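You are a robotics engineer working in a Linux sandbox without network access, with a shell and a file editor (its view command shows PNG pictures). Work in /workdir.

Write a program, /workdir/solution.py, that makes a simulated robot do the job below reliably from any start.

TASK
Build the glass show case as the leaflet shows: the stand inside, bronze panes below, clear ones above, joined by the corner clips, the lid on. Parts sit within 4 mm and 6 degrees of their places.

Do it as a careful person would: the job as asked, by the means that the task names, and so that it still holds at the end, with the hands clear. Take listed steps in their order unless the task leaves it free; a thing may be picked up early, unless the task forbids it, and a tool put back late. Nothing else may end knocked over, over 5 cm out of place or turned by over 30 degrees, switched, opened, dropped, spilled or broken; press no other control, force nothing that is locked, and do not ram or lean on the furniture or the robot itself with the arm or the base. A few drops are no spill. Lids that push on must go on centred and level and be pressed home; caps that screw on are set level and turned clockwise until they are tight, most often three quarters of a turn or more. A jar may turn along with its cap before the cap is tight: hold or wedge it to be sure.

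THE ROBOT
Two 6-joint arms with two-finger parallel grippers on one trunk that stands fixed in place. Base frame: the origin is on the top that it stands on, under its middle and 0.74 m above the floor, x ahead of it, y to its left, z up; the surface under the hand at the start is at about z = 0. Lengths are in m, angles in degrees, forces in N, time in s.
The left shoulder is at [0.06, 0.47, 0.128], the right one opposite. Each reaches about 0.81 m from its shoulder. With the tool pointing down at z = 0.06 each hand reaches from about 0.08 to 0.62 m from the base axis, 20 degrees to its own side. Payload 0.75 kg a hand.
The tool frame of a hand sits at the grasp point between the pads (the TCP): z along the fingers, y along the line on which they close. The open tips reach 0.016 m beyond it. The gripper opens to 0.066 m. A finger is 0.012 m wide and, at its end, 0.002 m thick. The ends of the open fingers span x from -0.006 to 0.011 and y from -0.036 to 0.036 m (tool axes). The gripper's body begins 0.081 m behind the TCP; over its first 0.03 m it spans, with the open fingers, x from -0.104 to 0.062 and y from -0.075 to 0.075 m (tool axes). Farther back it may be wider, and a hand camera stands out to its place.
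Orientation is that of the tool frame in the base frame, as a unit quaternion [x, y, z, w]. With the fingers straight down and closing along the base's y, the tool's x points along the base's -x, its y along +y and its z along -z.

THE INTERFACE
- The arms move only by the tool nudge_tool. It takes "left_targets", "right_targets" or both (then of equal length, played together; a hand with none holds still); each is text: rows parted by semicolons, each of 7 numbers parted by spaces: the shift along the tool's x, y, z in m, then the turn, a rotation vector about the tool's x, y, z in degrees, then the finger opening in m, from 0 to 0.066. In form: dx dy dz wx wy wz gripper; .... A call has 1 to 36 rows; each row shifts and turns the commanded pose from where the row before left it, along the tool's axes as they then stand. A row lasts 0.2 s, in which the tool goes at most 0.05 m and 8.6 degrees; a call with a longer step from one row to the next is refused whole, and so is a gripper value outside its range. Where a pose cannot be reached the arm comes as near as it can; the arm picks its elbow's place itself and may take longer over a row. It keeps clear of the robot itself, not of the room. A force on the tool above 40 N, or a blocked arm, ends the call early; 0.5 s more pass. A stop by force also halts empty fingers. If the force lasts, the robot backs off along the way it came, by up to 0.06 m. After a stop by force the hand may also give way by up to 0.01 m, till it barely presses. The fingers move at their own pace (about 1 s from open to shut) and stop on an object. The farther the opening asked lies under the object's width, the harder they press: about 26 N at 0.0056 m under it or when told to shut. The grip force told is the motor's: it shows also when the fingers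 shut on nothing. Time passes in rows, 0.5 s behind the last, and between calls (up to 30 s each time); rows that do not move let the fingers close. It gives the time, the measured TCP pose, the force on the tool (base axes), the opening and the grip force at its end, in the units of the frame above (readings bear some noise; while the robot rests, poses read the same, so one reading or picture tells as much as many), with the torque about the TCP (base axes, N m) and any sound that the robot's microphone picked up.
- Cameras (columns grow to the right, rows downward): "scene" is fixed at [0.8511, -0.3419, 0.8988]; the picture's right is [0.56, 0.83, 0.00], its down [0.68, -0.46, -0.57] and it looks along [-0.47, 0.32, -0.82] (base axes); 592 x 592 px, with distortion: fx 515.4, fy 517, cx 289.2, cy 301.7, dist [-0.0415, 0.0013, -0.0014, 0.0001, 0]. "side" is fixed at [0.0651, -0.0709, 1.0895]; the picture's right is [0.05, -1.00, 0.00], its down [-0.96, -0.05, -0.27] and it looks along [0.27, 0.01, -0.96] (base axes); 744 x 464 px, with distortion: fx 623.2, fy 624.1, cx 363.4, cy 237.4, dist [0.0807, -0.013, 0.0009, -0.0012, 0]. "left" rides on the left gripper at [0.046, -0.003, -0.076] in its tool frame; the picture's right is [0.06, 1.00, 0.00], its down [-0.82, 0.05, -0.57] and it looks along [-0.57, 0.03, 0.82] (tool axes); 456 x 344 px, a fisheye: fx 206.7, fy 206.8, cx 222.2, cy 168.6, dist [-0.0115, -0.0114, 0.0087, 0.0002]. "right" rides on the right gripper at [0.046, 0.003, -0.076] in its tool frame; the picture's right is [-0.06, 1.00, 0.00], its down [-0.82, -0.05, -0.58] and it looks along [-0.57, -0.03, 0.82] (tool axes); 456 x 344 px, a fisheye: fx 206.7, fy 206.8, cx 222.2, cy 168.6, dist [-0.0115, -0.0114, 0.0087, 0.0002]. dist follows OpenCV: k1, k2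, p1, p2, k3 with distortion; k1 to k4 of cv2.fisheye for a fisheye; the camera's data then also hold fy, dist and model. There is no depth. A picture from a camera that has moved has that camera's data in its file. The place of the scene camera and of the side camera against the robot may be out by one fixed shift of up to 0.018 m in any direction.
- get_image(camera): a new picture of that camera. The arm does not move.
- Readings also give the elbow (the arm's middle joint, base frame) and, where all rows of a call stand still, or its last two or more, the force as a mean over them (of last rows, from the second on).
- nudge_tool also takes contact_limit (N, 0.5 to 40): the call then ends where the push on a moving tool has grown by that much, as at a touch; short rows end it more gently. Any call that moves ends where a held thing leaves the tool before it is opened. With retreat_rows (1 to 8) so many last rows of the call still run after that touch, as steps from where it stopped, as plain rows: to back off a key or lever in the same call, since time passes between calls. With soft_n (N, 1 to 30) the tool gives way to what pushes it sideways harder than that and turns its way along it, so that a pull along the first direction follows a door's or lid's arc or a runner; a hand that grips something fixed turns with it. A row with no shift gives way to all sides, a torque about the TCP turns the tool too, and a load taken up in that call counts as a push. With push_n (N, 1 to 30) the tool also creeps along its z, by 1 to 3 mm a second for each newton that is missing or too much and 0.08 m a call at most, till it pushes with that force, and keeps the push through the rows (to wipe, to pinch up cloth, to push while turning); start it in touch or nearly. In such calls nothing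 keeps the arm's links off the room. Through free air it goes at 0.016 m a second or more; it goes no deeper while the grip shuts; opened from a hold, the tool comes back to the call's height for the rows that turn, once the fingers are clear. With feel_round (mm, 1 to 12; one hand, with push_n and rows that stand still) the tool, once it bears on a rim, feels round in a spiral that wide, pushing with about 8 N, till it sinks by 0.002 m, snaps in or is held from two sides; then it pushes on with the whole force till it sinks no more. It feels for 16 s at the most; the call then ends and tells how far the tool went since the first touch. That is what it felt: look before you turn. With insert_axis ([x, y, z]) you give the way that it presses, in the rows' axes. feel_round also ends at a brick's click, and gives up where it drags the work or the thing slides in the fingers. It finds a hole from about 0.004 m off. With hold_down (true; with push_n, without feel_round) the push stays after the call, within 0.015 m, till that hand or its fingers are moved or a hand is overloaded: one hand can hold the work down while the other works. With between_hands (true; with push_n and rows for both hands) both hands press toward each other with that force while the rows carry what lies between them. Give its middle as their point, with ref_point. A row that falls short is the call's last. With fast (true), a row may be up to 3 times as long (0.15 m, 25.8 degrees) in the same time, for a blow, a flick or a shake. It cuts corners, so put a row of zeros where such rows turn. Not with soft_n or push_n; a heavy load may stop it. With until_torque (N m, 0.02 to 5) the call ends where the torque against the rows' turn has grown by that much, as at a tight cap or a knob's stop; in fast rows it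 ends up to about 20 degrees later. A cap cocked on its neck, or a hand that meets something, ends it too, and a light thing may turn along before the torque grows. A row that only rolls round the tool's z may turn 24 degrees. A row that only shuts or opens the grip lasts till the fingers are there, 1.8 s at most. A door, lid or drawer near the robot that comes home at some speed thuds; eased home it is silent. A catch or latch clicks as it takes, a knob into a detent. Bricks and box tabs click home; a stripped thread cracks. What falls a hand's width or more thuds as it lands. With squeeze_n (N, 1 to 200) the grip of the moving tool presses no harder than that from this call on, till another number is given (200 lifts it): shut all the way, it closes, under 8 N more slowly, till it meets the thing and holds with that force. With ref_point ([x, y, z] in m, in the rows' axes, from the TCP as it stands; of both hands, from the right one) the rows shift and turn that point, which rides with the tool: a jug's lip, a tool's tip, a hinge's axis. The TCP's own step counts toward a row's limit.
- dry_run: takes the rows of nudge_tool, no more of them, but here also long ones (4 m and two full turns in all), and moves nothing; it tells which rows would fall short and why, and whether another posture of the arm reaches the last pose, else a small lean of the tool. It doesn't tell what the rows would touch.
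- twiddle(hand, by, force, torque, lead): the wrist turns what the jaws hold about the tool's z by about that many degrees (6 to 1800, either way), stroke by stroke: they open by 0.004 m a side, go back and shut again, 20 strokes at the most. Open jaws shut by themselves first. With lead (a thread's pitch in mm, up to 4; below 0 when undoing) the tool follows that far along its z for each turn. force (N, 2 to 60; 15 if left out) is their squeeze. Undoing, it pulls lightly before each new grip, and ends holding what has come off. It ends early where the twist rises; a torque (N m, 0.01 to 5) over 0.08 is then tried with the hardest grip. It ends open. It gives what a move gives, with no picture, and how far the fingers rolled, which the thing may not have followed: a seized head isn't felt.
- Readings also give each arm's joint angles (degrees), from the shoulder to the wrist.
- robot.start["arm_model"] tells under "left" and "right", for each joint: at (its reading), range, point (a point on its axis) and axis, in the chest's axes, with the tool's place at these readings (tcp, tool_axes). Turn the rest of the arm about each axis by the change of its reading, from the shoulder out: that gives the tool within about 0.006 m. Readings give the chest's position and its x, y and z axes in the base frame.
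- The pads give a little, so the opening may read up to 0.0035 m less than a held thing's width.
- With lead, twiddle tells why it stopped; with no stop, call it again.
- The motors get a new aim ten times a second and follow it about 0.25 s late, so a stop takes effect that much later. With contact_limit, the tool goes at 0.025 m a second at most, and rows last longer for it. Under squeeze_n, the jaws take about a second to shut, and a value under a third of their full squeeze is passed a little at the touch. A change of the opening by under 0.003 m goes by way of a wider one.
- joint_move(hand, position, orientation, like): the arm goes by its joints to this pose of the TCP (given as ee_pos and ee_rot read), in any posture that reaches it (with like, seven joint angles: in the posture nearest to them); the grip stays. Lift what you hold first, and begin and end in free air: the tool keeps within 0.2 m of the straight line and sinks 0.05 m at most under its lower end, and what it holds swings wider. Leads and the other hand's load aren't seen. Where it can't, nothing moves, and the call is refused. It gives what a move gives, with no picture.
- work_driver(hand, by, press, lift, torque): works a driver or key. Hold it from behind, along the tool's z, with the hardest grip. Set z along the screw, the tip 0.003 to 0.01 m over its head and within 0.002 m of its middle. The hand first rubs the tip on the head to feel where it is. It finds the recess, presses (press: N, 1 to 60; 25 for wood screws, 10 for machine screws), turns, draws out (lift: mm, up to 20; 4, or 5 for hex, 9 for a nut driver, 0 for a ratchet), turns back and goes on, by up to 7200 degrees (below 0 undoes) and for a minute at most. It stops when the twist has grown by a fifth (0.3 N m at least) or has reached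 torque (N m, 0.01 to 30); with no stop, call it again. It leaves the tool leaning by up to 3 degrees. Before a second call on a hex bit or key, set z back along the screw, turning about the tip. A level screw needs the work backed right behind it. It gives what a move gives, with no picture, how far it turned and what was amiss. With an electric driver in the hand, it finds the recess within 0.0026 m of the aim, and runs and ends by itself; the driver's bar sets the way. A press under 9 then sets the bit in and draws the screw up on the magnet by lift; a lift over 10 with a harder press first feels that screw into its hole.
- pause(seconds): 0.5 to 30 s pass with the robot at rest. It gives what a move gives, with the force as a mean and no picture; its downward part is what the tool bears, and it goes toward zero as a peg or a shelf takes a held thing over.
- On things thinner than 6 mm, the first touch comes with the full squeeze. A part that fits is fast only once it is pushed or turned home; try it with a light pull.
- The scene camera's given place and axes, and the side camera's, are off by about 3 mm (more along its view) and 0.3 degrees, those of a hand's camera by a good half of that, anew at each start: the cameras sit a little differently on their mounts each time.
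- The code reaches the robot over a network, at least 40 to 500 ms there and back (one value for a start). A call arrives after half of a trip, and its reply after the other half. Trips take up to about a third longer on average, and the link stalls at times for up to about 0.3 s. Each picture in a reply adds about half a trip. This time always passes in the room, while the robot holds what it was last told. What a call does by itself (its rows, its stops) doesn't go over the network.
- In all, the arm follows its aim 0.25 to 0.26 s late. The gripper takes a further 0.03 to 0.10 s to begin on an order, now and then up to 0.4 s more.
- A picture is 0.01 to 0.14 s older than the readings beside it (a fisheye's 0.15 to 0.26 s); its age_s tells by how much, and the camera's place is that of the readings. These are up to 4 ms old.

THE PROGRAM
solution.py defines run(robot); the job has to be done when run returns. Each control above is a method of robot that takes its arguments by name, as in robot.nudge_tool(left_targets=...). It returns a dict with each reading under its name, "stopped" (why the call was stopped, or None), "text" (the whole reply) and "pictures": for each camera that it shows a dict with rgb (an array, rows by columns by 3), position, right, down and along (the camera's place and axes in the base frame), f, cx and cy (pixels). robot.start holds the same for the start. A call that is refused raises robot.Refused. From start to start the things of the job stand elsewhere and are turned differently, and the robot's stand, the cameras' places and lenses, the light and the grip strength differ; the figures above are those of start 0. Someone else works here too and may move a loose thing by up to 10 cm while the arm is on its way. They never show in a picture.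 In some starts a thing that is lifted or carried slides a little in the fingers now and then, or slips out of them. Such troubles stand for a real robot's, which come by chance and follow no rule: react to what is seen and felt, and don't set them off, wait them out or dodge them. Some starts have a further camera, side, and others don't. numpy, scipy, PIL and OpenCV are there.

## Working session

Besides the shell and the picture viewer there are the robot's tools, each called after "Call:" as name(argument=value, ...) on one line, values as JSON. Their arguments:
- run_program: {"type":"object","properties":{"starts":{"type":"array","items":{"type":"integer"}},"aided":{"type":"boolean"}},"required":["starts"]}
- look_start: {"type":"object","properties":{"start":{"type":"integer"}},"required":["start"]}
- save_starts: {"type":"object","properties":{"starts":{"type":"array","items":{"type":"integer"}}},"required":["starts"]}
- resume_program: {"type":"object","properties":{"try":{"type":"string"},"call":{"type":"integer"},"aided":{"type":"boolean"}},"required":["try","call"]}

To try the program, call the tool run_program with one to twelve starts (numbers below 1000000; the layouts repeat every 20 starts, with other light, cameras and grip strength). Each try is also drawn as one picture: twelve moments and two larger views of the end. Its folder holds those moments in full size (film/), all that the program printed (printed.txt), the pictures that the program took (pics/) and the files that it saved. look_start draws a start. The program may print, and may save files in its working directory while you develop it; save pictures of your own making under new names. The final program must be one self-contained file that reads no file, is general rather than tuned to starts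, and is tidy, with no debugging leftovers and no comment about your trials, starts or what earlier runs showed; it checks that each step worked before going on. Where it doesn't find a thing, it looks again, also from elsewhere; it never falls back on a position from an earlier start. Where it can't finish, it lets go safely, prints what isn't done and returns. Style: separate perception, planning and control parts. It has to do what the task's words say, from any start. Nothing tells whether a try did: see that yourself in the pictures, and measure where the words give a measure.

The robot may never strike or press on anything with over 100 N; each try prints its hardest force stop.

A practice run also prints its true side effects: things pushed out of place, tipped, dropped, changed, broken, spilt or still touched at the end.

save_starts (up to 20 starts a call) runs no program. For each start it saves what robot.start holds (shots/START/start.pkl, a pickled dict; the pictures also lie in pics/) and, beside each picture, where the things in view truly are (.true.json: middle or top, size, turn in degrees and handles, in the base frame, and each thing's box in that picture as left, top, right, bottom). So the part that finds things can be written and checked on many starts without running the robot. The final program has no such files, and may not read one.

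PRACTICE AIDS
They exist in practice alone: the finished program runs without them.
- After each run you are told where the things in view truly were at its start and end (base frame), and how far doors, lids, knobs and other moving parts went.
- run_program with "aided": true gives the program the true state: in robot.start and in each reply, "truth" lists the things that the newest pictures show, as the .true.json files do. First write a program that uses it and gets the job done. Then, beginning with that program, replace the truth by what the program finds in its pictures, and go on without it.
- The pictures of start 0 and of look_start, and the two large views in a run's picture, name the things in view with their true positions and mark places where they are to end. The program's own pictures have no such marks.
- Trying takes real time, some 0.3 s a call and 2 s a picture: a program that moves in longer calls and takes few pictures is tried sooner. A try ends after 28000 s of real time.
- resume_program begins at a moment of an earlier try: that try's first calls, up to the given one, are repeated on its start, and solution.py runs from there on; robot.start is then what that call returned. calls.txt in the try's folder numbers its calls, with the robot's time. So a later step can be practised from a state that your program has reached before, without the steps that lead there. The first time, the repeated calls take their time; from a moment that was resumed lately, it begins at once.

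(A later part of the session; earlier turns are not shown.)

```bash
cd /workdir; cat src/80_job.py
```

```text
class Crew:
    """Takes the two hands through free air, and takes pictures with them."""

    def __init__(self, robot):
        base = locate_robot(robot)
        self.world, self.hands = World(base), []
        self.hands += [Hand(robot, side, base, self.hands) for side in SIDES]
        self.sight = Sight(robot, self.world, self.hands)
        self.viewpoints = collections.deque(maxlen=5)

    def other(self, hand):
        return self.hands[1 - self.hands.index(hand)]

    def obstacles(self, hand):
        return union([self.world.obstacles([hand.part]), self.other(hand).outline()])

    def room(self, hand):
        load = None if hand.part is None else hand.part.shape.body.at(hand.hold)
        return Room(hand, self.obstacles(hand), max(hand.width, hand.opening), load)

    def go(self, hand, choices, insist=True):
        """Takes the arm to the first of some postures to which there is a way."""
        room = self.room(hand)
        for joints in itertools.islice((joints for joints in choices if joints is not None), 6):
            route = room.route(hand.joints, joints)
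            if route is not None:
                return hand.follow(route)
        if insist and self.other(hand).part is None and self.park(self.other(hand)):
            return self.go(hand, choices, False)
        raise Trouble(f"there is no free way for the {hand.side} arm")

    def park(self, hand):
        """Takes an arm out of the way; tells whether it had to move."""
        parked = np.radians([-5 if hand.side == "left" else 5, -35, 125, 0, 80, 0])
        moving = travel(hand.joints, parked) > 0.02
        if moving:
            self.go(hand, [parked], False)
        return moving

    def make_way(self, hand, tools):
        """Parks the other arm unless it is well clear of this one at all these tool poses."""
        other = self.other(hand)
        postures = [joints for joints in map(hand.model.solve, tools) if joints is not None]
        if any(hand.outline(joints).gaps(other.outline()).min() < 35 * MM for joints in postures):
            self.park(other)

    def rise_clear(self, hand):
        """Lifts a hand straight up, as little as will free it."""
        room, tool = self.room(hand), hand.tool()
        rises = [(height, hand.model.solve(raised(tool, height))) for height in np.arange(0, 0.1, 0.015)]
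        costs = [(np.maximum(8 * MM - room.gaps(joints), 0).sum() + 0.05 * height, height) for height, joints in rises if joints is not None]
        if costs and min(costs)[1] > 0:
            hand.glide([raised(tool, min(costs)[1])])

    def inspect(self, spots, distances=(0.22, 0.28), elevations=(50, 66, 84)):
        """Pictures of some spots on one side of the case, each from another direction."""
        hand, views = self.hands[int(spots[0][1] < 0)], []
        hand.opening = WIDE_OPEN
        for x, y in spots:
            target = np.array([x, y, 0.03])
            ways = [(effort + sameness(target, hand.model.camera(joints), self.viewpoints), joints)
                    for effort, joints in vantages(hand, self.room(hand), target, distances, elevations, 12)]
            if ways:
                self.go(hand, [joints for _, joints in cheapest_first(ways)])
                views.append(self.sight.look(hand))
                self.viewpoints.append(views[-1].pose)
        return views

    def explore(self):
        """Calibrates both arms over the bench, and finds the loose parts at the board's two ends."""
        for hand in self.hands:
            hand.synchronise()
            self.sight.look(hand)
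        views = []
        for hand, side in zip(self.hands, (1, -1)):
            self.park(self.other(hand))
            views += self.inspect([(0.02, 0.14 * side)])
            views += self.inspect([(x, 0.36 * side) for x in (0.13, 0, 0.06)])
        find_missing(self.sight, views)

    def search(self):
        """Looks for the missing parts: closely where they were last seen, and then all over the table."""
        missed = [part.pose[:2, 3] for part in self.world.forgotten[::-1] if self.world.lacks(part.shape)][:1]
        near = missed[0] if missed else (0, 0.36)
        spots = sorted(corners((-0.16, 0.04, 0.24), (-0.46, -0.28, -0.09, 0.09, 0.28, 0.46)), key=lambda spot: np.linalg.norm(spot - near))
        rounds = [([spot] * 4, (0.18, 0.22, 0.28), (40, 54, 70)) for spot in missed] + [([spot] * 3,) for spot in spots]
        for arguments in rounds[:None if any(shape.rests for shape in self.world.lacking()) else 5]:
            with contextlib.suppress(Trouble):
                find_missing(self.sight, self.inspect(*arguments))
            if not self.world.lacking():
                return
        raise Hopeless(f"a {self.world.lacking()[0].name} cannot be found")


# ======================================================================================
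# The job
# ======================================================================================

class Builder(Crew):
    """Does the leaflet's steps, checks each, and goes on after those that fail."""

    HOVER = 7 * MM
    PATIENCE = 24

    def fetch(self, part, hand, grip):
        """Picks a part up, after a last look at it from just above."""
        hand.opening = opening_for(part.shape, grip)
        rise = headroom(part.top(), part.pose @ grip.tool, hand.opening)
        self.make_way(hand, [raised(part.pose @ grip.tool, height) for height in (0, 0.06)])
        self.go(hand, [posture(hand, raised(part.pose @ grip.tool, rise))])
        pose = confirm(self.sight, self.sight.look(hand), part)
        if pose is None:
            self.world.forget(part)
            raise Trouble(f"the {part.shape.name} is not where it was")
        part.pose, tool = pose, pose @ grip.tool
        self.world.untouched.discard(part)
        try:
            hand.reach([raised(tool, rise - 8 * MM), tool], 2 * MM)
            hand.close_on(part, grip)
        except Trouble:
            for each in [part] + self.world.lying_near(part, 0.1):
                self.world.forget(each)
            raise
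        self.lift(hand)

    def lift(self, hand):
        """Lifts what was just gripped. A part that then does not lie well in the fingers is put back."""
        part, tool, pose = hand.part, hand.tool(), hand.part.pose
        hand.reach([raised(tool, LIFT)], 6 * MM, 7 * MM)
        if isinstance(part.shape, Pane):
            slid = slide_of_pane(self.sight.look(hand), hand)
            hand.grasp(part, hand.grip, raised(part.pose, -slid))
            if apply(hand.tool(), PAD)[2] > part.top() - 4 * MM and len(part.failures) < 2:
                self.put_back(hand, raised(tool, slid - 4 * MM), pose)
            hand.glide([raised(tool, LIFT + max(slid, 18 * MM))], 7 * MM, True)
        elif not self.holds_well(hand) and len(part.failures) < 2:
            self.put_back(hand, tool, pose)

    def put_back(self, hand, tool, pose):
        part = hand.part
        hand.lower(tool)
        part.pose = pose
        self.let_go(hand)
        self.world.forget(part)
        raise Trouble(f"the {part.shape.name} lay badly in the fingers")

    def holds_well(self, hand):
        part = hand.part
        self.measure_held(hand, [self.sight.look(hand)], {})
        return hand.feels(hand.grip) and part.recognised and hand.off_centre() < part.shape.off_centre

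    def pass_over(self, part, passing, taker, grip):
        """Hands a part from one hand to the other in mid-air."""
        giver = passing.giver
        self.make_way(giver, [passing.pose @ inverse(giver.hold)])
        self.go(giver, [posture(giver, passing.pose @ inverse(giver.hold))])
        self.sight.look(giver)
        taker.opening = opening_for(part.shape, grip)
        self.go(taker, [posture(taker, part.pose @ grip.tool @ shift(0, 0, -STAND_OFF))])
        view = self.sight.look(taker)
        spread = spread_about(part.pose, part.pose @ grip.tool, mm_deg(2.5, 2.5, 2.5, 1.2, 1.2, 1.2))
        found = self.sight.measure([view], {part: (part.pose, spread)}, 16)[part]
        if found.support < 0.15:
            raise Trouble(f"the {taker.side} hand does not see the {part.shape.name} that it is to take")
        error = found.pose @ inverse(part.pose)
        try:
            taker.reach([found.pose @ grip.tool @ shift(0, 0, -back) for back in (STAND_OFF - 10 * MM, 0)], 2 * MM)
            taker.close_on(part, grip, error)
        finally:
            free = giver if part.holder is taker else taker
            free.release(part.shape.play + 6 * MM)
            free.glide([free.tool() @ shift(0, 0, -STAND_OFF)], 6 * MM)

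    def guesses(self, hand, place):
        """Where the parts that will bear the held one are taken to be, and how surely."""
        return {part: (part.place, np.diag(part.shape.slack)) for part, _ in self.world.bearers(hand.part.shape, place)}

    def measure_held(self, hand, views, others):
        """Measures how the part lies in the hand, whose own picture comes first, and some other parts along with it."""
        part = hand.part
        findings = measure_in_hand(self.sight, views, hand, others)
        for each, found in findings.items():
            each.pose = found.pose
        hand.hold, part.recognised = inverse(hand.tool()) @ part.pose, findings[part].support > 0.28

    def watch(self, hand, place, unlike):
        """Brings the other hand's camera to where it best sees the held part come to a place; gives its pose."""
        watcher, part, hover = self.other(hand), hand.part, raised(place, hand.part.shape.depth + self.HOVER)
        tool = hover @ inverse(hand.hold)
        opaque = [part.shape.solid.at(hover)] if part.shape.opaque else []
        murky = [each.solid() for each in self.world.parts if each.shape is BRONZE and each is not part]
        hiders = union([self.world.hiders([part]), fingers(round(hand.width / MM)).at(tool)] + opaque + murky)
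        guesses, camera = {part: (hover, hand.spread_of_part()), **self.guesses(hand, place)}, tool @ hand.model.seat()
        doubts = [(each.shape, at, np.linalg.inv(spread @ spread.T) + 0.3 * hand.lens.information(camera, each.shape, at, hiders))
                  for each, (at, spread) in guesses.items()]
        low, high = (hand.outline(hand.model.solve(pose @ inverse(hand.hold))) for pose in (place, hover))
        room = Room(watcher, union([self.obstacles(watcher), low]), WIDE_OPEN)
        watcher.opening = WIDE_OPEN
        mouth = apply(raised(place, part.shape.depth), part.shape.keys)
        self.go(watcher, watching(watcher, room, union([hiders, high]), mouth, doubts, unlike))
        return watcher.model.camera(watcher.joints)

    def survey(self, hand, place):
        """Measures the held part and its bearers with both hands' cameras; gives the pose in which it will sit."""
        views = [self.sight.look(each) for each in (hand, self.other(hand))]
        self.measure_held(hand, views, self.guesses(hand, place))
        return self.world.seat_for(hand.part.shape, place)

    def line_up(self, hand, place, seat, entry):
        """Brings the held part over its opening, ready for the stroke; gives its seat as last seen."""
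        for _ in range(3):
            tool, keys = seat @ entry.touch @ inverse(hand.hold), apply(hand.hold, hand.part.shape.keys)
            far = np.abs(hand.misses(raised(tool, self.HOVER), keys)).max() > 3 * MM
            if far:
                hand.glide([raised(tool, self.HOVER)], free=True)
            hand.line_up(tool, keys, 0.6 * MM)
            if not far:
                break
            seat = self.survey(hand, place)
        return seat

    def enter(self, hand, place, seat, entry):
        """Takes the held part into its opening and presses it home; tells whether it sits."""
        part, shape = hand.part, hand.part.shape
        middle = shape.keys.mean(0)
        hand.stroke(apply(seat @ entry.touch, middle)[2] - entry.dip, apply(hand.hold, middle))
        if entry.path:
            hand.glide([seat @ pose @ inverse(hand.hold) for pose in entry.path], 3 * MM)
        if part.height_over(seat) > shape.depth - 4 * MM:
            return False
        for press in (2.5 * MM, 5 * MM):
            hand.glide([raised(seat, -press) @ inverse(hand.hold)], 3 * MM)
            seat = self.survey(hand, place)
            if not 2 * MM < part.height_over(seat) < shape.depth - 5 * MM:
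                break
        return part.recognised and part.height_over(seat) < 2 * MM

    def true_up(self, hand, place):
        """Brings a seated part, and with it those that bear it, upright and over its place."""
        part, push = hand.part, np.zeros(6)
        for _ in range(3):
            if part.sideways_of(place) < part.shape.leeway or not self.guesses(hand, place):
                break
            push = 0.5 * (push + offset(part.pose, place) * (1, 1, 0, 0, 0, 1))
            hand.glide([nudged(raised(place, -1.5 * MM), push) @ inverse(hand.hold)], 2 * MM)
            self.survey(hand, place)

    def approach(self, hand, place):
        """Carries the held part to a little way over its opening."""
        hover = raised(place @ hand.part.shape.entry(0).touch, self.HOVER) @ inverse(hand.hold)
        self.make_way(hand, [raised(hover, height) for height in (-0.02, 0.04)])
        self.go(hand, [posture(hand, raised(hover, height)) for height in (22 * MM, 14 * MM)])

    def insert(self, hand, place):
        """Puts the held part into a place, trying in several ways and watching from more than one side."""
        part, shape, planned, cameras = hand.part, hand.part.shape, hand.hold, []
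        self.approach(hand, place)
        for attempt in range(6):
            if attempt % 2 == 0:
                cameras.append(self.watch(hand, place, cameras))
            seat, entry = self.survey(hand, place), shape.entry(attempt)
            part.tired = not hand.feels(hand.grip)
            if part.tired or np.linalg.norm(offset(planned, hand.hold)[3:]) > 10 * DEG:
                raise Trouble(f"the {shape.name} has slid in the fingers")
            seat = self.line_up(hand, place, seat, entry)
            if self.enter(hand, place, seat, entry):
                return self.true_up(hand, place)
            clear = raised(seat, shape.depth + self.HOVER) @ inverse(hand.hold)
            hand.glide([raised(hand.tool(), clear[2, 3] - hand.tool()[2, 3] + 4 * MM),
                        raised(seat @ shape.entry(attempt + 1).touch, self.HOVER) @ inverse(hand.hold)], free=True)
        part.tired = True
        raise Trouble(f"the {shape.name} would not go in")

    def set_down(self, hand, pose):
        """Lowers the held part until it bears on the board or the table."""
        planned = hand.hold
        self.go(hand, [posture(hand, raised(pose @ inverse(planned), LIFT))])
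        hold = hand.hold if self.holds_well(hand) else planned
        hand.lower(raised(pose @ inverse(hold), -2 * MM))
        hand.part.pose = shift(*(hand.part.pose - pose)[:2, 3], 0) @ pose

    def let_go(self, hand):
        part = hand.part
        hand.release(part.shape.play)
        hand.reach([raised(hand.tool(), headroom(part.top(), hand.tool(), hand.opening))], 6 * MM, 7 * MM)

    def check(self, part):
        """Looks with both hands at a part that was just built in; if it does not sit, it is to be taken again."""
        views = [self.sight.look(hand) for hand in self.hands]
        fits = [self.sight.measure(views, {part: (pose, np.diag(2 * part.shape.slack))})[part] for pose in (part.pose, part.place)]
        found = max(fits, key=lambda each: each.support)
        part.pose = found.pose
        if found.support < 0.15:
            self.world.forget(part)
            raise Trouble(f"the {part.shape.name} has left its place")
        if part.height_over(part.place) > 4 * MM and len(part.failures) < 3:
            part.place = None
            raise Trouble(f"the {part.shape.name} does not sit")

    def deliver(self, part, transfer):
        hand = transfer.hand
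        if transfer.final or not part.shape.rests:
            place = hand.right_way_up(transfer.goal)
            self.insert(hand, place)
            part.place, part.racked = (place, False) if transfer.final else (None, True)
        else:
            self.set_down(hand, transfer.goal)
        self.let_go(hand)
        if transfer.final:
            self.check(part)

    def plan(self, shape):
        """The part to move next, and how: one of the shape that comes next, or one that has to be put away first."""
        held = [hand.part for hand in self.hands if hand.part is not None]
        if held and (held[0].tired or held[0].shape is not shape or self.world.lacking()):
            held[0].tired = False
            return held[0], Planner(self.world, self.hands, held[0]).put_away()
        part, transfer = choose(self.world, self.hands, held or self.world.spare(shape))
        stuck = transfer.hand is None and shape.rests and not held
        return make_room(self.world, self.hands, part) if stuck else (part, transfer)

    def advance(self, shape):
        """Moves one part."""
        part, transfer = self.plan(shape)
        if transfer.hand is None:
            part.tired = part.holder is not None
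            if part.holder is None:
                self.world.forget(part)
            raise Trouble(f"there is no way to move the {part.shape.name}")
        try:
            if part.holder is None:
                self.fetch(part, *(transfer.passing[:2] if transfer.passing else transfer[1:3]))
            if transfer.passing:
                self.pass_over(part, transfer.passing, transfer.hand, transfer.grip)
            self.deliver(part, transfer)
        except Trouble:
            part.failures.append(transfer)
            raise

    def recover(self):
        """Notes what the hands no longer hold, and lifts them clear."""
        for hand in self.hands:
            if hand.has_lost_part():
                self.world.forget(hand.part)
                hand.release(0.02)
            self.rise_clear(hand)

    def build(self):
        self.explore()
        for _ in range(self.PATIENCE):
            try:
                self.recover()
                while (shape := self.world.next_shape()) is not None:
                    if self.world.lacking() and all(hand.part is None for hand in self.hands):
                        self.search()
                    else:
                        self.advance(shape)
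                return
            except Trouble as trouble:
                print(f"Setback: {trouble}.")
        raise Hopeless("too many steps have failed")

    def finish(self):
        """Puts down whatever is still held, and takes both hands away from the work."""
        with contextlib.suppress(Trouble):
            self.recover()
        for hand in self.hands:
            if hand.part is not None:
                with contextlib.suppress(Trouble):
                    hand.part.tired = True
                    self.advance(hand.part.shape)
        for hand in self.hands:
            with contextlib.suppress(Trouble):
                self.park(hand)


def run(robot):
    builder = None
    try:
        builder = Builder(robot)
        builder.build()
    except (Trouble, Hopeless) as reason:
        print(f"Giving up: {reason}.")
    if builder is not None:
        builder.finish()
    left = [(shape, builder.world.open_places(shape) if builder else shape.places) for shape in BUILD_ORDER]
    left = [f"{len(places)} x {shape.name}" for shape, places in left if places]
    print("Not built in: " + ", ".join(left) + "." if left else "The show case is built.")
```

```bash
cd /workdir; cat src/70_control.py src/65_choices.py
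```

```text
# ======================================================================================
# Control
# ======================================================================================

class Lag:
    """How far an arm's joints stay off their aims; it is learnt on the way.

    For each joint the terms are: a constant, sag under weight, friction, and friction that grows with weight.
    """

    USUAL = np.radians([(0, 0, 0.15, 0), (-0.17, -0.2, 0.42, 0.13), (0, -0.13, 0.1, 0.08),
                        (0, -0.7, 0.11, 0), (0, -0.6, 0.13, 0), (0, -0.5, 0.13, 0)])
    SPREAD = np.radians([(0.03, 0, 0.05, 0), (0.15, 0.1, 0.2, 0.08), (0.15, 0.06, 0.15, 0.06),
                         (0.04, 0.3, 0.04, 0), (0.04, 0.3, 0.04, 0), (0.04, 0, 0.04, 0)])
    NOISE = np.radians([0.12, 0.16, 0.22, 0.2, 0.25, 0.2])

    def __init__(self, arm):
        self.arm, self.terms, self.covariance = arm, self.USUAL, self.SPREAD[..., None] ** 2 * np.eye(4)

    def factors(self, joints, heading):
        weight = self.arm.weight(joints)
        return np.stack(np.broadcast_arrays(1, weight, heading, heading * np.abs(weight)), 1)

    def aim_for(self, joints, heading=0):
        """What the motors must be told for the joints to stop at these angles when they come with this heading."""
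        return joints + (self.factors(joints, heading) * self.terms).sum(1)

    def learn(self, aim, joints, heading, moved):
        factors = self.factors(joints, heading) * moved[:, None]
        leverage = np.einsum("jab,jb->ja", self.covariance, factors)
        gain = leverage / ((leverage * factors).sum(1) + self.NOISE ** 2)[:, None]
        self.terms = self.terms + gain * np.clip(aim - self.aim_for(joints, heading), -1.2 * DEG, 1.2 * DEG)[:, None]
        self.covariance = self.covariance - gain[..., None] * leverage[:, None] + (0.12 * self.SPREAD[..., None]) ** 2 * np.eye(4)


class Hand:
    """One arm with its gripper: sends it along joint paths, making up for sag and friction."""

    WAIST, SHOULDER, ELBOW, ROLL = np.eye(6)[[0, 1, 2, 5]]

    def __init__(self, robot, side, base, hands):
        self.robot, self.side, self.hands = robot, side, hands
        self.arm = Arm(side, robot.start)
        self.model = Calibration(self.arm, base)
        self.part = self.hold = self.grip = None
        self.read(robot.start)
        self.aim, self.opening = self.joints, WIDE_OPEN
        self.heading, self.lag = np.zeros(6), Lag(self.arm)
        self.lens = View(robot.start["pictures"][side])
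        self.lens.blockers = self.in_own_sight(WIDE_OPEN)

    def read(self, reply):
        self.joints, self.width = self.arm.read(reply), reply[self.side + "_width"]
        self.carry()

    def carry(self):
        if self.part is not None and self.part.holder is self:
            self.part.pose = self.tool() @ self.hold

    def tool(self):
        return self.model.tool(self.joints)

    def expect_camera(self, noise):
        return self.model.expect(lambda x: self.model.camera(self.joints, x), noise)

    def outline(self, joints=None):
        links = self.model.links(self.joints if joints is None else joints)
        return union([outline(links, self.width), TURRET.at(links[0])])

    def in_own_sight(self, width):
        """The parts of the hand that its camera sees, in the camera's frame."""
        return union([fingers(round(width / MM)), RAIL]).at(inverse(self.model.seat()))

    def grasp(self, part, grip, pose):
        """Notes that a part, at about this pose, is in the hand; the pads let it only slide and turn between them."""
        pad, actual = grip.tool @ shift(*PAD), inverse(pose) @ self.tool() @ shift(*PAD)
        if part.shape.round_grip:
            pad = turn(EZ, np.arctan2(actual[1, 1], actual[0, 1]) - np.arctan2(pad[1, 1], pad[0, 1])) @ pad
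        slip = motion_of(inverse(pad) @ actual) * (1, 0, 1, 0, 1, 0)
        self.part, self.grip, self.hold = part, grip, inverse(pad @ motion(slip) @ shift(*-PAD))
        part.holder, part.racked = self, False
        self.carry()

    def right_way_up(self, goal):
        """Describes the held part by that twin of it whose z points up at a goal; gives the goal for this twin."""
        twin = max(self.part.shape.twins, key=lambda each: round((goal @ each)[2, 2], 1))
        self.hold, self.grip = self.hold @ twin, self.grip._replace(tool=inverse(twin) @ self.grip.tool)
        self.carry()
        return goal @ twin

    def feels(self, grip):
        """Whether the opening is that of fingers shut on a part with this grip."""
        return max(MM, grip.width - 4.5 * MM) < self.width < grip.width + 2.5 * MM

    def has_lost_part(self):
        return self.part is not None and self.part.holder is self and self.width < MM

    def off_centre(self):
        """How far the pads hold the part from the planned point."""
        return np.linalg.norm(apply(inverse(self.hold), PAD) - apply(self.grip.tool, PAD))

    def close_on(self, part, grip, error=np.eye(4)):
        """Shuts the fingers on a part; error is how this hand's reckoning differs from that of the part's pose."""
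        opening, pose = self.opening, error @ part.pose
        self.set_opening(0, 2)
        if not self.feels(grip):
            self.set_opening(opening)
            raise Trouble(f"the fingers missed the {part.shape.name}")
        self.grasp(part, grip, pose)

    def release(self, play):
        if self.part is not None and self.part.holder is self:
            self.part.holder = None
        self.part = None
        self.set_opening(max(self.opening, self.width + 2 * MM + play))

    def spread_of_part(self, slid=0):
        """The spread of the held part's pose; slid is how much more it may have slid and turned between the pads."""
        return spread_about(self.part.pose, self.tool() @ shift(*PAD), self.part.shape.in_hand + slid)

    def present_grip(self):
        return Grip(inverse(self.hold), self.grip.width)

    def take_reply(self, reply):
        for hand in self.hands:
            hand.read(reply)

    def synchronise(self):
        """Sets the commanded pose, which the rows build on, to a known one where the hand stands."""
        aim = self.lag.aim_for(self.joints)
        pose = self.arm.tool(aim)
        like = np.insert(np.degrees(aim * self.arm.signs), 2, 0)
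        try:
            self.take_reply(self.robot.joint_move(hand=self.side, position=pose[:3, 3].tolist(), like=like.tolist(),
                                                  orientation=Rotation.from_matrix(pose[:3, :3]).as_quat().tolist()))
        except self.robot.Refused:
            aim = self.joints
        self.aim, self.heading = aim, np.zeros(6)

    def send(self, aims):
        """Plays one row for each aim."""
        for first in range(0, len(aims), 36):
            poses = [self.arm.tool(aim) for aim in [self.aim] + aims[first:first + 36]]
            steps = [motion_of(inverse(one) @ other) / np.repeat([1, DEG], 3) for one, other in zip(poses, poses[1:])]
            rows = "; ".join(" ".join(f"{value:.7f}" for value in [*step, self.opening]) for step in steps)
            try:
                reply = self.robot.nudge_tool(**{self.side + "_targets": rows})
            except self.robot.Refused as refusal:
                self.synchronise()
                raise Trouble(f"the {self.side} arm refused a move: {refusal}") from refusal
            self.aim = aims[first:first + 36][-1]
            self.take_reply(reply)
            if reply["stopped"] or "out of reach" in reply["text"]:
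                for hand in self.hands if reply["stopped"] else [self]:
                    hand.synchronise()
                raise Trouble(f"the {self.side} arm: {reply['stopped'] or 'out of reach'}")
            for hand in self.hands:
                if hand.has_lost_part():
                    raise Trouble(f"the {hand.part.shape.name} slipped out of the {hand.side} hand")

    def play(self, path, free):
        """Goes through postures, one for each row; in free air it learns how far the joints fall short."""
        aims, run = [], np.zeros(6)
        for before, joints in zip([self.joints] + path, path):
            step = joints - before
            run = step + run * (run * step >= 0)
            self.heading = np.clip(self.heading + step / (0.06 * DEG), -1, 1)
            aims += [self.lag.aim_for(each, self.heading) for each in ((joints,) if aims else (before, joints))]
        self.send(aims + aims[-1:])
        if free:
            self.lag.learn(self.aim, self.joints, self.heading, np.abs(run) > 0.5 * DEG)

    def follow(self, waypoints):
        """Goes through joint waypoints in free air, easing in and out at each."""
        path = [self.joints]
        for waypoint in waypoints:
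            path += self.leg(path[-1], waypoint)
        self.play(path[1:], True)

    def leg(self, start, end):
        """Rows between two postures that keep well within what a row may move."""
        count = 1
        while True:
            shares = np.linspace(0, 1, count + 1)
            shares = shares - 0.6 * np.sin(2 * np.pi * shares) / (2 * np.pi) * min(1, 6 / count)
            path = [start + share * (end - start) for share in shares]
            poses = [self.arm.tool(joints) for joints in path]
            steps = np.array([offset(one, other) for one, other in zip(poses, poses[1:])])
            excess = (np.linalg.norm(steps.reshape(-1, 2, 3), axis=2) / (0.036, 7.5 * DEG)).max()
            if excess <= 1:
                return path[1:]
            count = max(count + 1, int(count * excess))

    def glide(self, tools, pace=4 * MM, free=False):
        """Goes in straight lines through tool poses."""
        path = []
        for before, tool in zip([self.tool()] + tools, tools):
            step = offset(before, tool)
            count = int(max(np.linalg.norm(step[:3]), 0.1 * np.linalg.norm(step[3:])) / pace) + 1
            path += [self.model.solve(nudged(before, step * share / count)) for share in range(1, count + 1)]
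        if any(joints is None for joints in path):
            raise Trouble(f"the {self.side} arm cannot reach that far")
        self.play(path, free)

    def reach(self, tools, tolerance, pace=6 * MM):
        """Glides through tool poses in free air, and once or twice more to the last while the pads are not there."""
        self.glide(tools, pace, True)
        if np.linalg.norm(self.misses(tools[-1], PAD)) > tolerance + 9 * MM:
            raise Trouble(f"something is in the way of the {self.side} hand")
        for _ in range(2):
            if np.linalg.norm(self.misses(tools[-1], PAD)) > tolerance:
                self.glide(tools[-1:], pace, True)

    def lower(self, tool):
        """Sinks to a tool pose stage by stage, but no farther once something bears the hand up."""
        heights = np.array([22, 15, 10, 5, 0]) * MM
        for height in heights[heights < self.tool()[2, 3] - tool[2, 3] - 4 * MM]:
            before = self.tool()[2, 3]
            self.glide([raised(tool, height)], 3 * MM)
            if self.tool()[2, 3] > max(tool[2, 3] + height + 5 * MM, before - 4 * MM):
                return

    def misses(self, tool, points, joints=None):
        """How far points of the tool frame are from where they would be at a tool pose."""
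        return apply(tool, points) - apply(self.model.tool(self.joints if joints is None else joints), points)

    def nearest(self, tool, points):
        """The joints that bring points of the tool frame nearest to their goals while the elbow stays as it is."""
        joints, moving = self.joints.copy(), self.ELBOW == 0
        weights = 1 / (np.array([0.15, 0.15, 0.6]) * MM * np.sqrt(len(points)))
        for _ in range(3):
            jacobian = np.kron(np.eye(2), self.model.base()[:3, :3]) @ self.arm.jacobian(joints)[:, moving]
            rows = weights[:, None] * swing(points @ tool[:3, :3].T) @ jacobian
            wanted = np.r_[(self.misses(tool, points, joints) * weights).ravel(), offset(self.model.tool(joints), tool)[3:] / DEG]
            joints[moving] += np.linalg.lstsq(np.r_[rows.reshape(-1, 5), jacobian[3:] / DEG], wanted, rcond=None)[0]
        return joints

    def astray(self, tool, points):
        """How far sideways of their goals a stroke of the shoulder alone would take the points."""
        goal = self.nearest(tool, points)
        stroked = self.joints + self.SHOULDER * (goal - self.joints)
        return np.linalg.norm(self.misses(self.model.tool(goal), points, stroked)[:, :2], axis=1).max()

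    def line_up(self, tool, points, tolerance):
        """Sets the wrist and waist so that a stroke of the shoulder alone takes the points to their goals.

        Shoulder and elbow have much friction and rest meanwhile. The wrist takes no small steps, so it gets a jolt.
        """
        trim, light = np.zeros(6), 1 - self.SHOULDER - self.ELBOW
        for attempt in range(4):
            if self.astray(tool, points) < tolerance * (1 + 0.2 * attempt):
                return
            step = light * (self.nearest(tool, points) - self.joints)
            self.heading = self.ROLL + self.WAIST * np.clip(self.heading + step / (0.03 * DEG), -1, 1)
            goal = self.joints + step
            aim = self.lag.aim_for(goal, self.heading * (1 - 0.5 * self.WAIST)) + trim
            self.send(self.leg(self.aim, aim - 5 * DEG * self.ROLL) + [aim] * 3)
            trim = 0.5 * trim + 0.4 * light * np.clip(goal - self.joints, -0.4 * DEG, 0.4 * DEG)

    def stroke(self, height, point):
        """Lowers a point of the tool frame to a height with the shoulder alone."""
        now, lower = (apply(self.model.tool(self.joints + step * self.SHOULDER), point)[2] for step in (0, DEG))
        angle = (height - now) / (lower - now) * DEG
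        taken_up = self.aim + self.SHOULDER * (self.lag.aim_for(self.joints, 1) - self.aim)
        self.send([taken_up + share * angle * self.SHOULDER for share in (0, 0.3, 0.6, 0.85, 1, 1)])
        self.heading = np.where(self.SHOULDER, 1, self.heading)

    def set_opening(self, opening, rows=1):
        self.opening = float(np.clip(opening, 0, WIDE_OPEN))
        self.send([self.aim] * rows)


def awkwardness(joints):
    """How near a posture is to a stretched elbow and to the wrist's limits, where the arm is least exact."""
    elbow, twist, pitch, roll = np.degrees(joints[2:])
    excess = [(60 - elbow) / 20, (pitch - 103) / 15, (35 - pitch) / 15, (abs(roll) - 145) / 20, (abs(twist) - 120) / 30]
    return (np.maximum(excess, 0) ** 2).sum()


def sameness(target, camera, others):
    """By what angle a camera looks at the target too much like the most similar of some other cameras."""
    sights = unit([target - pose[:3, 3] for pose in [camera, *others]])
    return np.maximum(0, 40 * DEG - np.arccos(np.clip(sights[1:] @ sights[0], -1, 1))).max(initial=0)


def watching(hand, room, hiders, points, doubts, unlike):
    """Postures from which the hand's camera best tells where some points lie, the best first.

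    doubts: for each part that bears on the points its shape, its pose and the information that there is on the pose.
    """
    def cost(effort, joints):
        camera, variance = hand.model.camera(joints), 0
        for shape, pose, known in doubts:
            near = points[np.argsort(np.linalg.norm(points - shape.body.at(pose).points.mean(0), axis=1))]
            levers = swing(apply(inverse(pose), near if shape is doubts[0][0] else near[:1]))
            covariance = np.linalg.inv(known + hand.lens.information(camera, shape, pose, hiders))
            variance += np.einsum("nij,jk,nik,i->n", levers, covariance, levers, (1, 1, 0.3)).mean()
        return np.log(variance) + 0.4 * effort + 2 * sameness(points.mean(0), camera, unlike)

    ways = vantages(hand, room, points.mean(0), (0.16, 0.2, 0.25, 0.31), (12, 25, 38, 52, 68))
    return [joints for _, joints in cheapest_first((cost(effort, joints), joints) for effort, joints in ways)]


Transfer = collections.namedtuple("Transfer", "cost hand grip goal final passing", defaults=(None,) * 5)
Passing = collections.namedtuple("Passing", "giver grip pose")
NO_WAY = Transfer(np.inf)
LIFT, STAND_OFF = 34 * MM, 42 * MM


def headroom(part_top, tool, width):
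    """How far the hand must rise for its fingertips to clear a height."""
    return part_top + 14 * MM - apply(tool, fingers(round(width / MM)).points)[:, 2].min()


def opening_for(shape, grip):
    return min(WIDE_OPEN, grip.width + shape.play)


class Planner:
    """Chooses the hand, the grip and the goal for moving one part."""

    def __init__(self, world, hands, part):
        self.world, self.hands, self.part, self.shape = world, hands, part, part.shape
        self.obstacles = world.obstacles([part])
        self.known, self.barred = {}, []

    def strain(self, hand, grip, pose, carried):
        """The cost of reaching down to a part in this pose, and of holding it this much higher; inf if it cannot be."""
        tool, opening = pose @ grip.tool, opening_for(self.shape, grip)
        key = (hand.side, grip.width, carried, (tool.round(4) + 0).tobytes())
            self.known[key] = np.inf
            low = posture(hand, tool) if tool[2, 2] < -0.3 and abs(tool[2, 1]) < 0.2 else None
            if low is not None:
                rise = max(carried, headroom(apply(pose, self.shape.body.points)[:, 2].max(), tool, opening))
                high = posture(hand, raised(tool, rise))
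                room = Room(hand, self.obstacles, opening)
                clearance = -1 if high is None else min(room.clearance(low), room.clearance(high))
                if clearance > 2 * MM:
                    lean = np.arccos(min(1, -tool[2, 2]))
                    self.known[key] = awkwardness(low) + (4 * MM / clearance) ** 2 + 0.7 * lean ** 2 + 0.2 * awkwardness(high)

    def carried(self, final):
        """How high over its goal the part arrives."""
        return self.shape.depth + 29 * MM if final else LIFT

    def holds(self, pose=None):
        """The ways in which the part can be taken where it is, or in another pose; each a cost, a hand and a grip."""
        if pose is None and self.part.holder is not None:
            return [(0, self.part.holder, self.part.holder.present_grip())]
        pose = self.part.pose if pose is None else pose
        ways = [(self.strain(hand, grip, pose, LIFT) + self.reluctance(hand, grip, pose), hand, grip)
                for hand in self.hands for grip in self.shape.grips]
        return cheapest_first(way for way in ways if way[0] < np.inf)

    def reluctance(self, hand, grip, pose):
        """The cost of reaching across the case, of a poor grip, and of grips like those that led nowhere."""
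        across = pose[1, 3] * hand.arm.shoulder[1] < 0
        alike = [np.inf if grip is way.grip else 0.4 for way in self.barred + self.part.failures if way.hand is hand]
        return 1.2 * across + self.shape.drawback(grip) + sum(alike)

    def has_route(self, transfer):
        hand, grip = transfer.hand, transfer.grip
        start = raised(self.part.pose, LIFT) if transfer.passing is None else transfer.passing.pose
        start = hand.joints if hand is self.part.holder else posture(hand, start @ grip.tool)
        goal = posture(hand, raised(transfer.goal @ grip.tool, self.carried(transfer.final)))
        return Room(hand, self.obstacles, grip.width, self.shape.body.at(inverse(grip.tool))).route(start, goal) is not None

    def best(self, holds, poses, final):
        """The best way from one of the holds to one of the poses, however the part is turned in it."""
        best, goals = NO_WAY, [pose @ twin for pose in poses for twin in self.shape.twins]
        if self.part.holder is not None:
            tried = [way.goal for way in self.barred + [way for way in self.part.failures if not way.final]]
            goals = [goal for goal in goals if not any(np.allclose(goal, other) for other in tried)]
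        for cost, hand, grip in holds:
            if 0.6 * cost < best.cost:
                for goal in goals:
                    total = 0.6 * cost + self.strain(hand, grip, goal, self.carried(final))
                    if total < best.cost:
                        best = Transfer(total, hand, grip, goal, final)
        return best

    def direct(self, place, pose=None):
        return self.best([hold for hold in self.holds(pose) if not self.shape.makeshift(hold[2])], [place], True)

    def free_spots(self):
        """Where the part could be set down, the best first."""
        radius = max(np.linalg.norm(self.shape.body.at(rest).points[:, :2], axis=1).max() for rest in self.shape.rests)
        others = union([self.world.known([self.part]), BENCH.walls])
        shoulders = np.array([apply(hand.model.base(), hand.arm.shoulder)[:2] for hand in self.hands])
        spots = []
        for x, y in corners(np.arange(-0.2, 0.33, 0.02), np.arange(-0.54, 0.55, 0.02)):
            reach = np.linalg.norm(shoulders - (x, y), axis=1).min()
            if 0.2 < reach < 0.48:
                column = cylinder(radius / MM + 8, 0, 60, 8).at(shift(x, y, 0))
                heights, room = ground_under(column.points), column.gaps(others).min()
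                if np.ptp(heights) == 0 and room > 8 * MM:
                    way = np.linalg.norm(self.part.pose[:2, 3] - (x, y))
                    spots.append((abs(reach - 0.32) + 0.2 * way - 2 * min(room, 0.06) - heights[0], x, y, heights[0]))
        chosen = []
        for _, *spot in sorted(spots):
            if all(np.linalg.norm(np.subtract(spot, other)) > 0.07 for other in chosen):
                chosen.append(spot)
        return chosen[:4]

    def resting_poses(self, spot):
        """Poses in which the part could be left at a spot, each with the index of its rest."""
        return [(index, shift(*spot) @ turn(EZ, yaw * DEG) @ rest)
                for index, (rest, turns) in enumerate(zip(self.shape.rests, self.shape.turns)) for yaw in range(0, turns, 20)]

    def regrip(self, place):
        """A way to set the part down so that it can then be built in, or at least lies more nearly right."""
        holds, best = self.holds(), NO_WAY
        now = len(self.shape.rests) - 1 if self.part.holder else self.part.rest()
        for spot in self.free_spots():
            for index, pose in self.resting_poses(spot):
                first = self.best(holds[:40], [pose], False) if index <= min(now, 1) else NO_WAY
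                if first.cost < best.cost:
                    after = min(self.direct(place, pose).cost, 8 + 4 * index if index < now else np.inf)
                    best = min(best, first._replace(cost=first.cost + after), key=lambda way: way.cost)
            if best.cost < 5:
                break
        return best

    def put_away(self):
        """A way to be rid of the part: into a free slot of a rack, or onto a free spot, if need be as it lies or hangs."""
        options, holder = [self.world.free_slots()], self.part.holder
        if self.shape.rests:
            spots, hanging = self.free_spots(), resting(self.shape.body, turn(EY, np.pi) @ holder.hold if holder else self.part.pose)
            options = [[pose for spot in spots for index, pose in self.resting_poses(spot) if index < 2]]
            options += [[shift(*spot) @ turn(EZ, yaw * DEG) @ raised(hanging, drop) for spot in spots for yaw in range(0, 360, 45)]
                        for drop in (0, 5 * MM, 12 * MM)]
        for poses in options:
            for _ in range(6):
                way = self.best(self.holds(), poses, False)
                if way.hand is None:
                    break
                if self.has_route(way):
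                    return way
                self.barred.append(way)
        return NO_WAY

    def relay(self, place):
        """A way for one hand to bring the part and pass it in mid-air to the other, which builds it in."""
        def hand_at(grip):
            return union([fingers(round(opening_for(self.shape, grip) / MM)), PALM]).at(grip.tool)

        onward = [self.best([(self.reluctance(hand, grip, np.eye(4)), hand, grip)], [place], True)
                  for hand in self.hands for grip in self.shape.grips]
        pairs = [(way.cost + 0.6 * cost, way, giver, grip) for way in onward if way.cost < np.inf
                 for cost, giver, grip in self.holds()
                 if giver is not way.hand and hand_at(grip).gaps(hand_at(way.grip)).min() > 9 * MM]
        for cost, way, giver, grip in cheapest_first(pairs)[:6]:
            pose = self.meeting([(giver, grip), (way.hand, way.grip)])
            if pose is not None:
                return way._replace(cost=cost + 2, passing=Passing(giver, grip, pose))
        return NO_WAY

    def meeting(self, grips):
        """A pose in mid-air in which both hands can hold the part, and can draw back from it; or None."""
        ways = []
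        for x, y, z, yaw in corners((-0.15, -0.05, 0.05, 0.15), (-0.1, 0, 0.1), (0.1, 0.18, 0.26), range(0, 360, 15)):
            pose = shift(x, y, z) @ turn(EZ, yaw * DEG)
            postures = [[posture(hand, pose @ grip.tool @ shift(0, 0, -back)) for back in (0, STAND_OFF)] for hand, grip in grips]
            if all(joints is not None for pair in postures for joints in pair):
                ways.append((sum(awkwardness(joints) for pair in postures for joints in pair) + z + (abs(x) < 0.1), pose, postures))
        for _, pose, postures in cheapest_first(ways):
            arms = [outline(hand.model.links(pair[0]), 0.02) for (hand, _), pair in zip(grips, postures)]
            clear = [Room(hand, self.obstacles, 0.03).clearance(joints) for (hand, _), pair in zip(grips, postures) for joints in pair]
            if min(*clear, self.shape.body.at(pose).gaps(self.obstacles).min()) > 25 * MM and arms[0].gaps(arms[1]).min() > 8 * MM:
                return pose
        return None


def choose(world, hands, parts):
    """Which of some parts of one shape to move next, and how."""
    shape = parts[0].shape
    planners, places = [Planner(world, hands, part) for part in parts], world.open_places(shape)
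    for _ in range(10):
        ways = [[planner.direct(place) for place in places] for planner in planners]
        costs = np.minimum([[way.cost for way in row] for row in ways], 20)
        pairs = list(zip(*linear_sum_assignment(costs)))
        row, column = min(pairs, key=lambda pair: (costs[pair] > 10, pair[1] if isinstance(shape, Pane) else costs[pair]))
        way, planner = ways[row][column], planners[row]
        if way.cost > 6 or len(planner.barred) > 1:
            detour = planner.regrip(places[column]) if shape.rests else planner.relay(places[column])
            way = min(way._replace(cost=way.cost + 5 * len(planner.barred)), detour, key=lambda each: each.cost)
        if way.hand is None or planner.has_route(way):
            return planner.part, way
        planner.barred.append(way)
    return planner.part, NO_WAY


def make_room(world, hands, part):
    """For a loose part that cannot be moved as it should: which near part, or else itself, to shift to a free spot, and how."""
    for each in world.lying_near(part, 0.04) + [part]:
        way = NO_WAY if each.shifted else Planner(world, hands, each).put_away()
        if way.hand is not None:
            each.shifted = True
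            return each, way
    return part, NO_WAY
```

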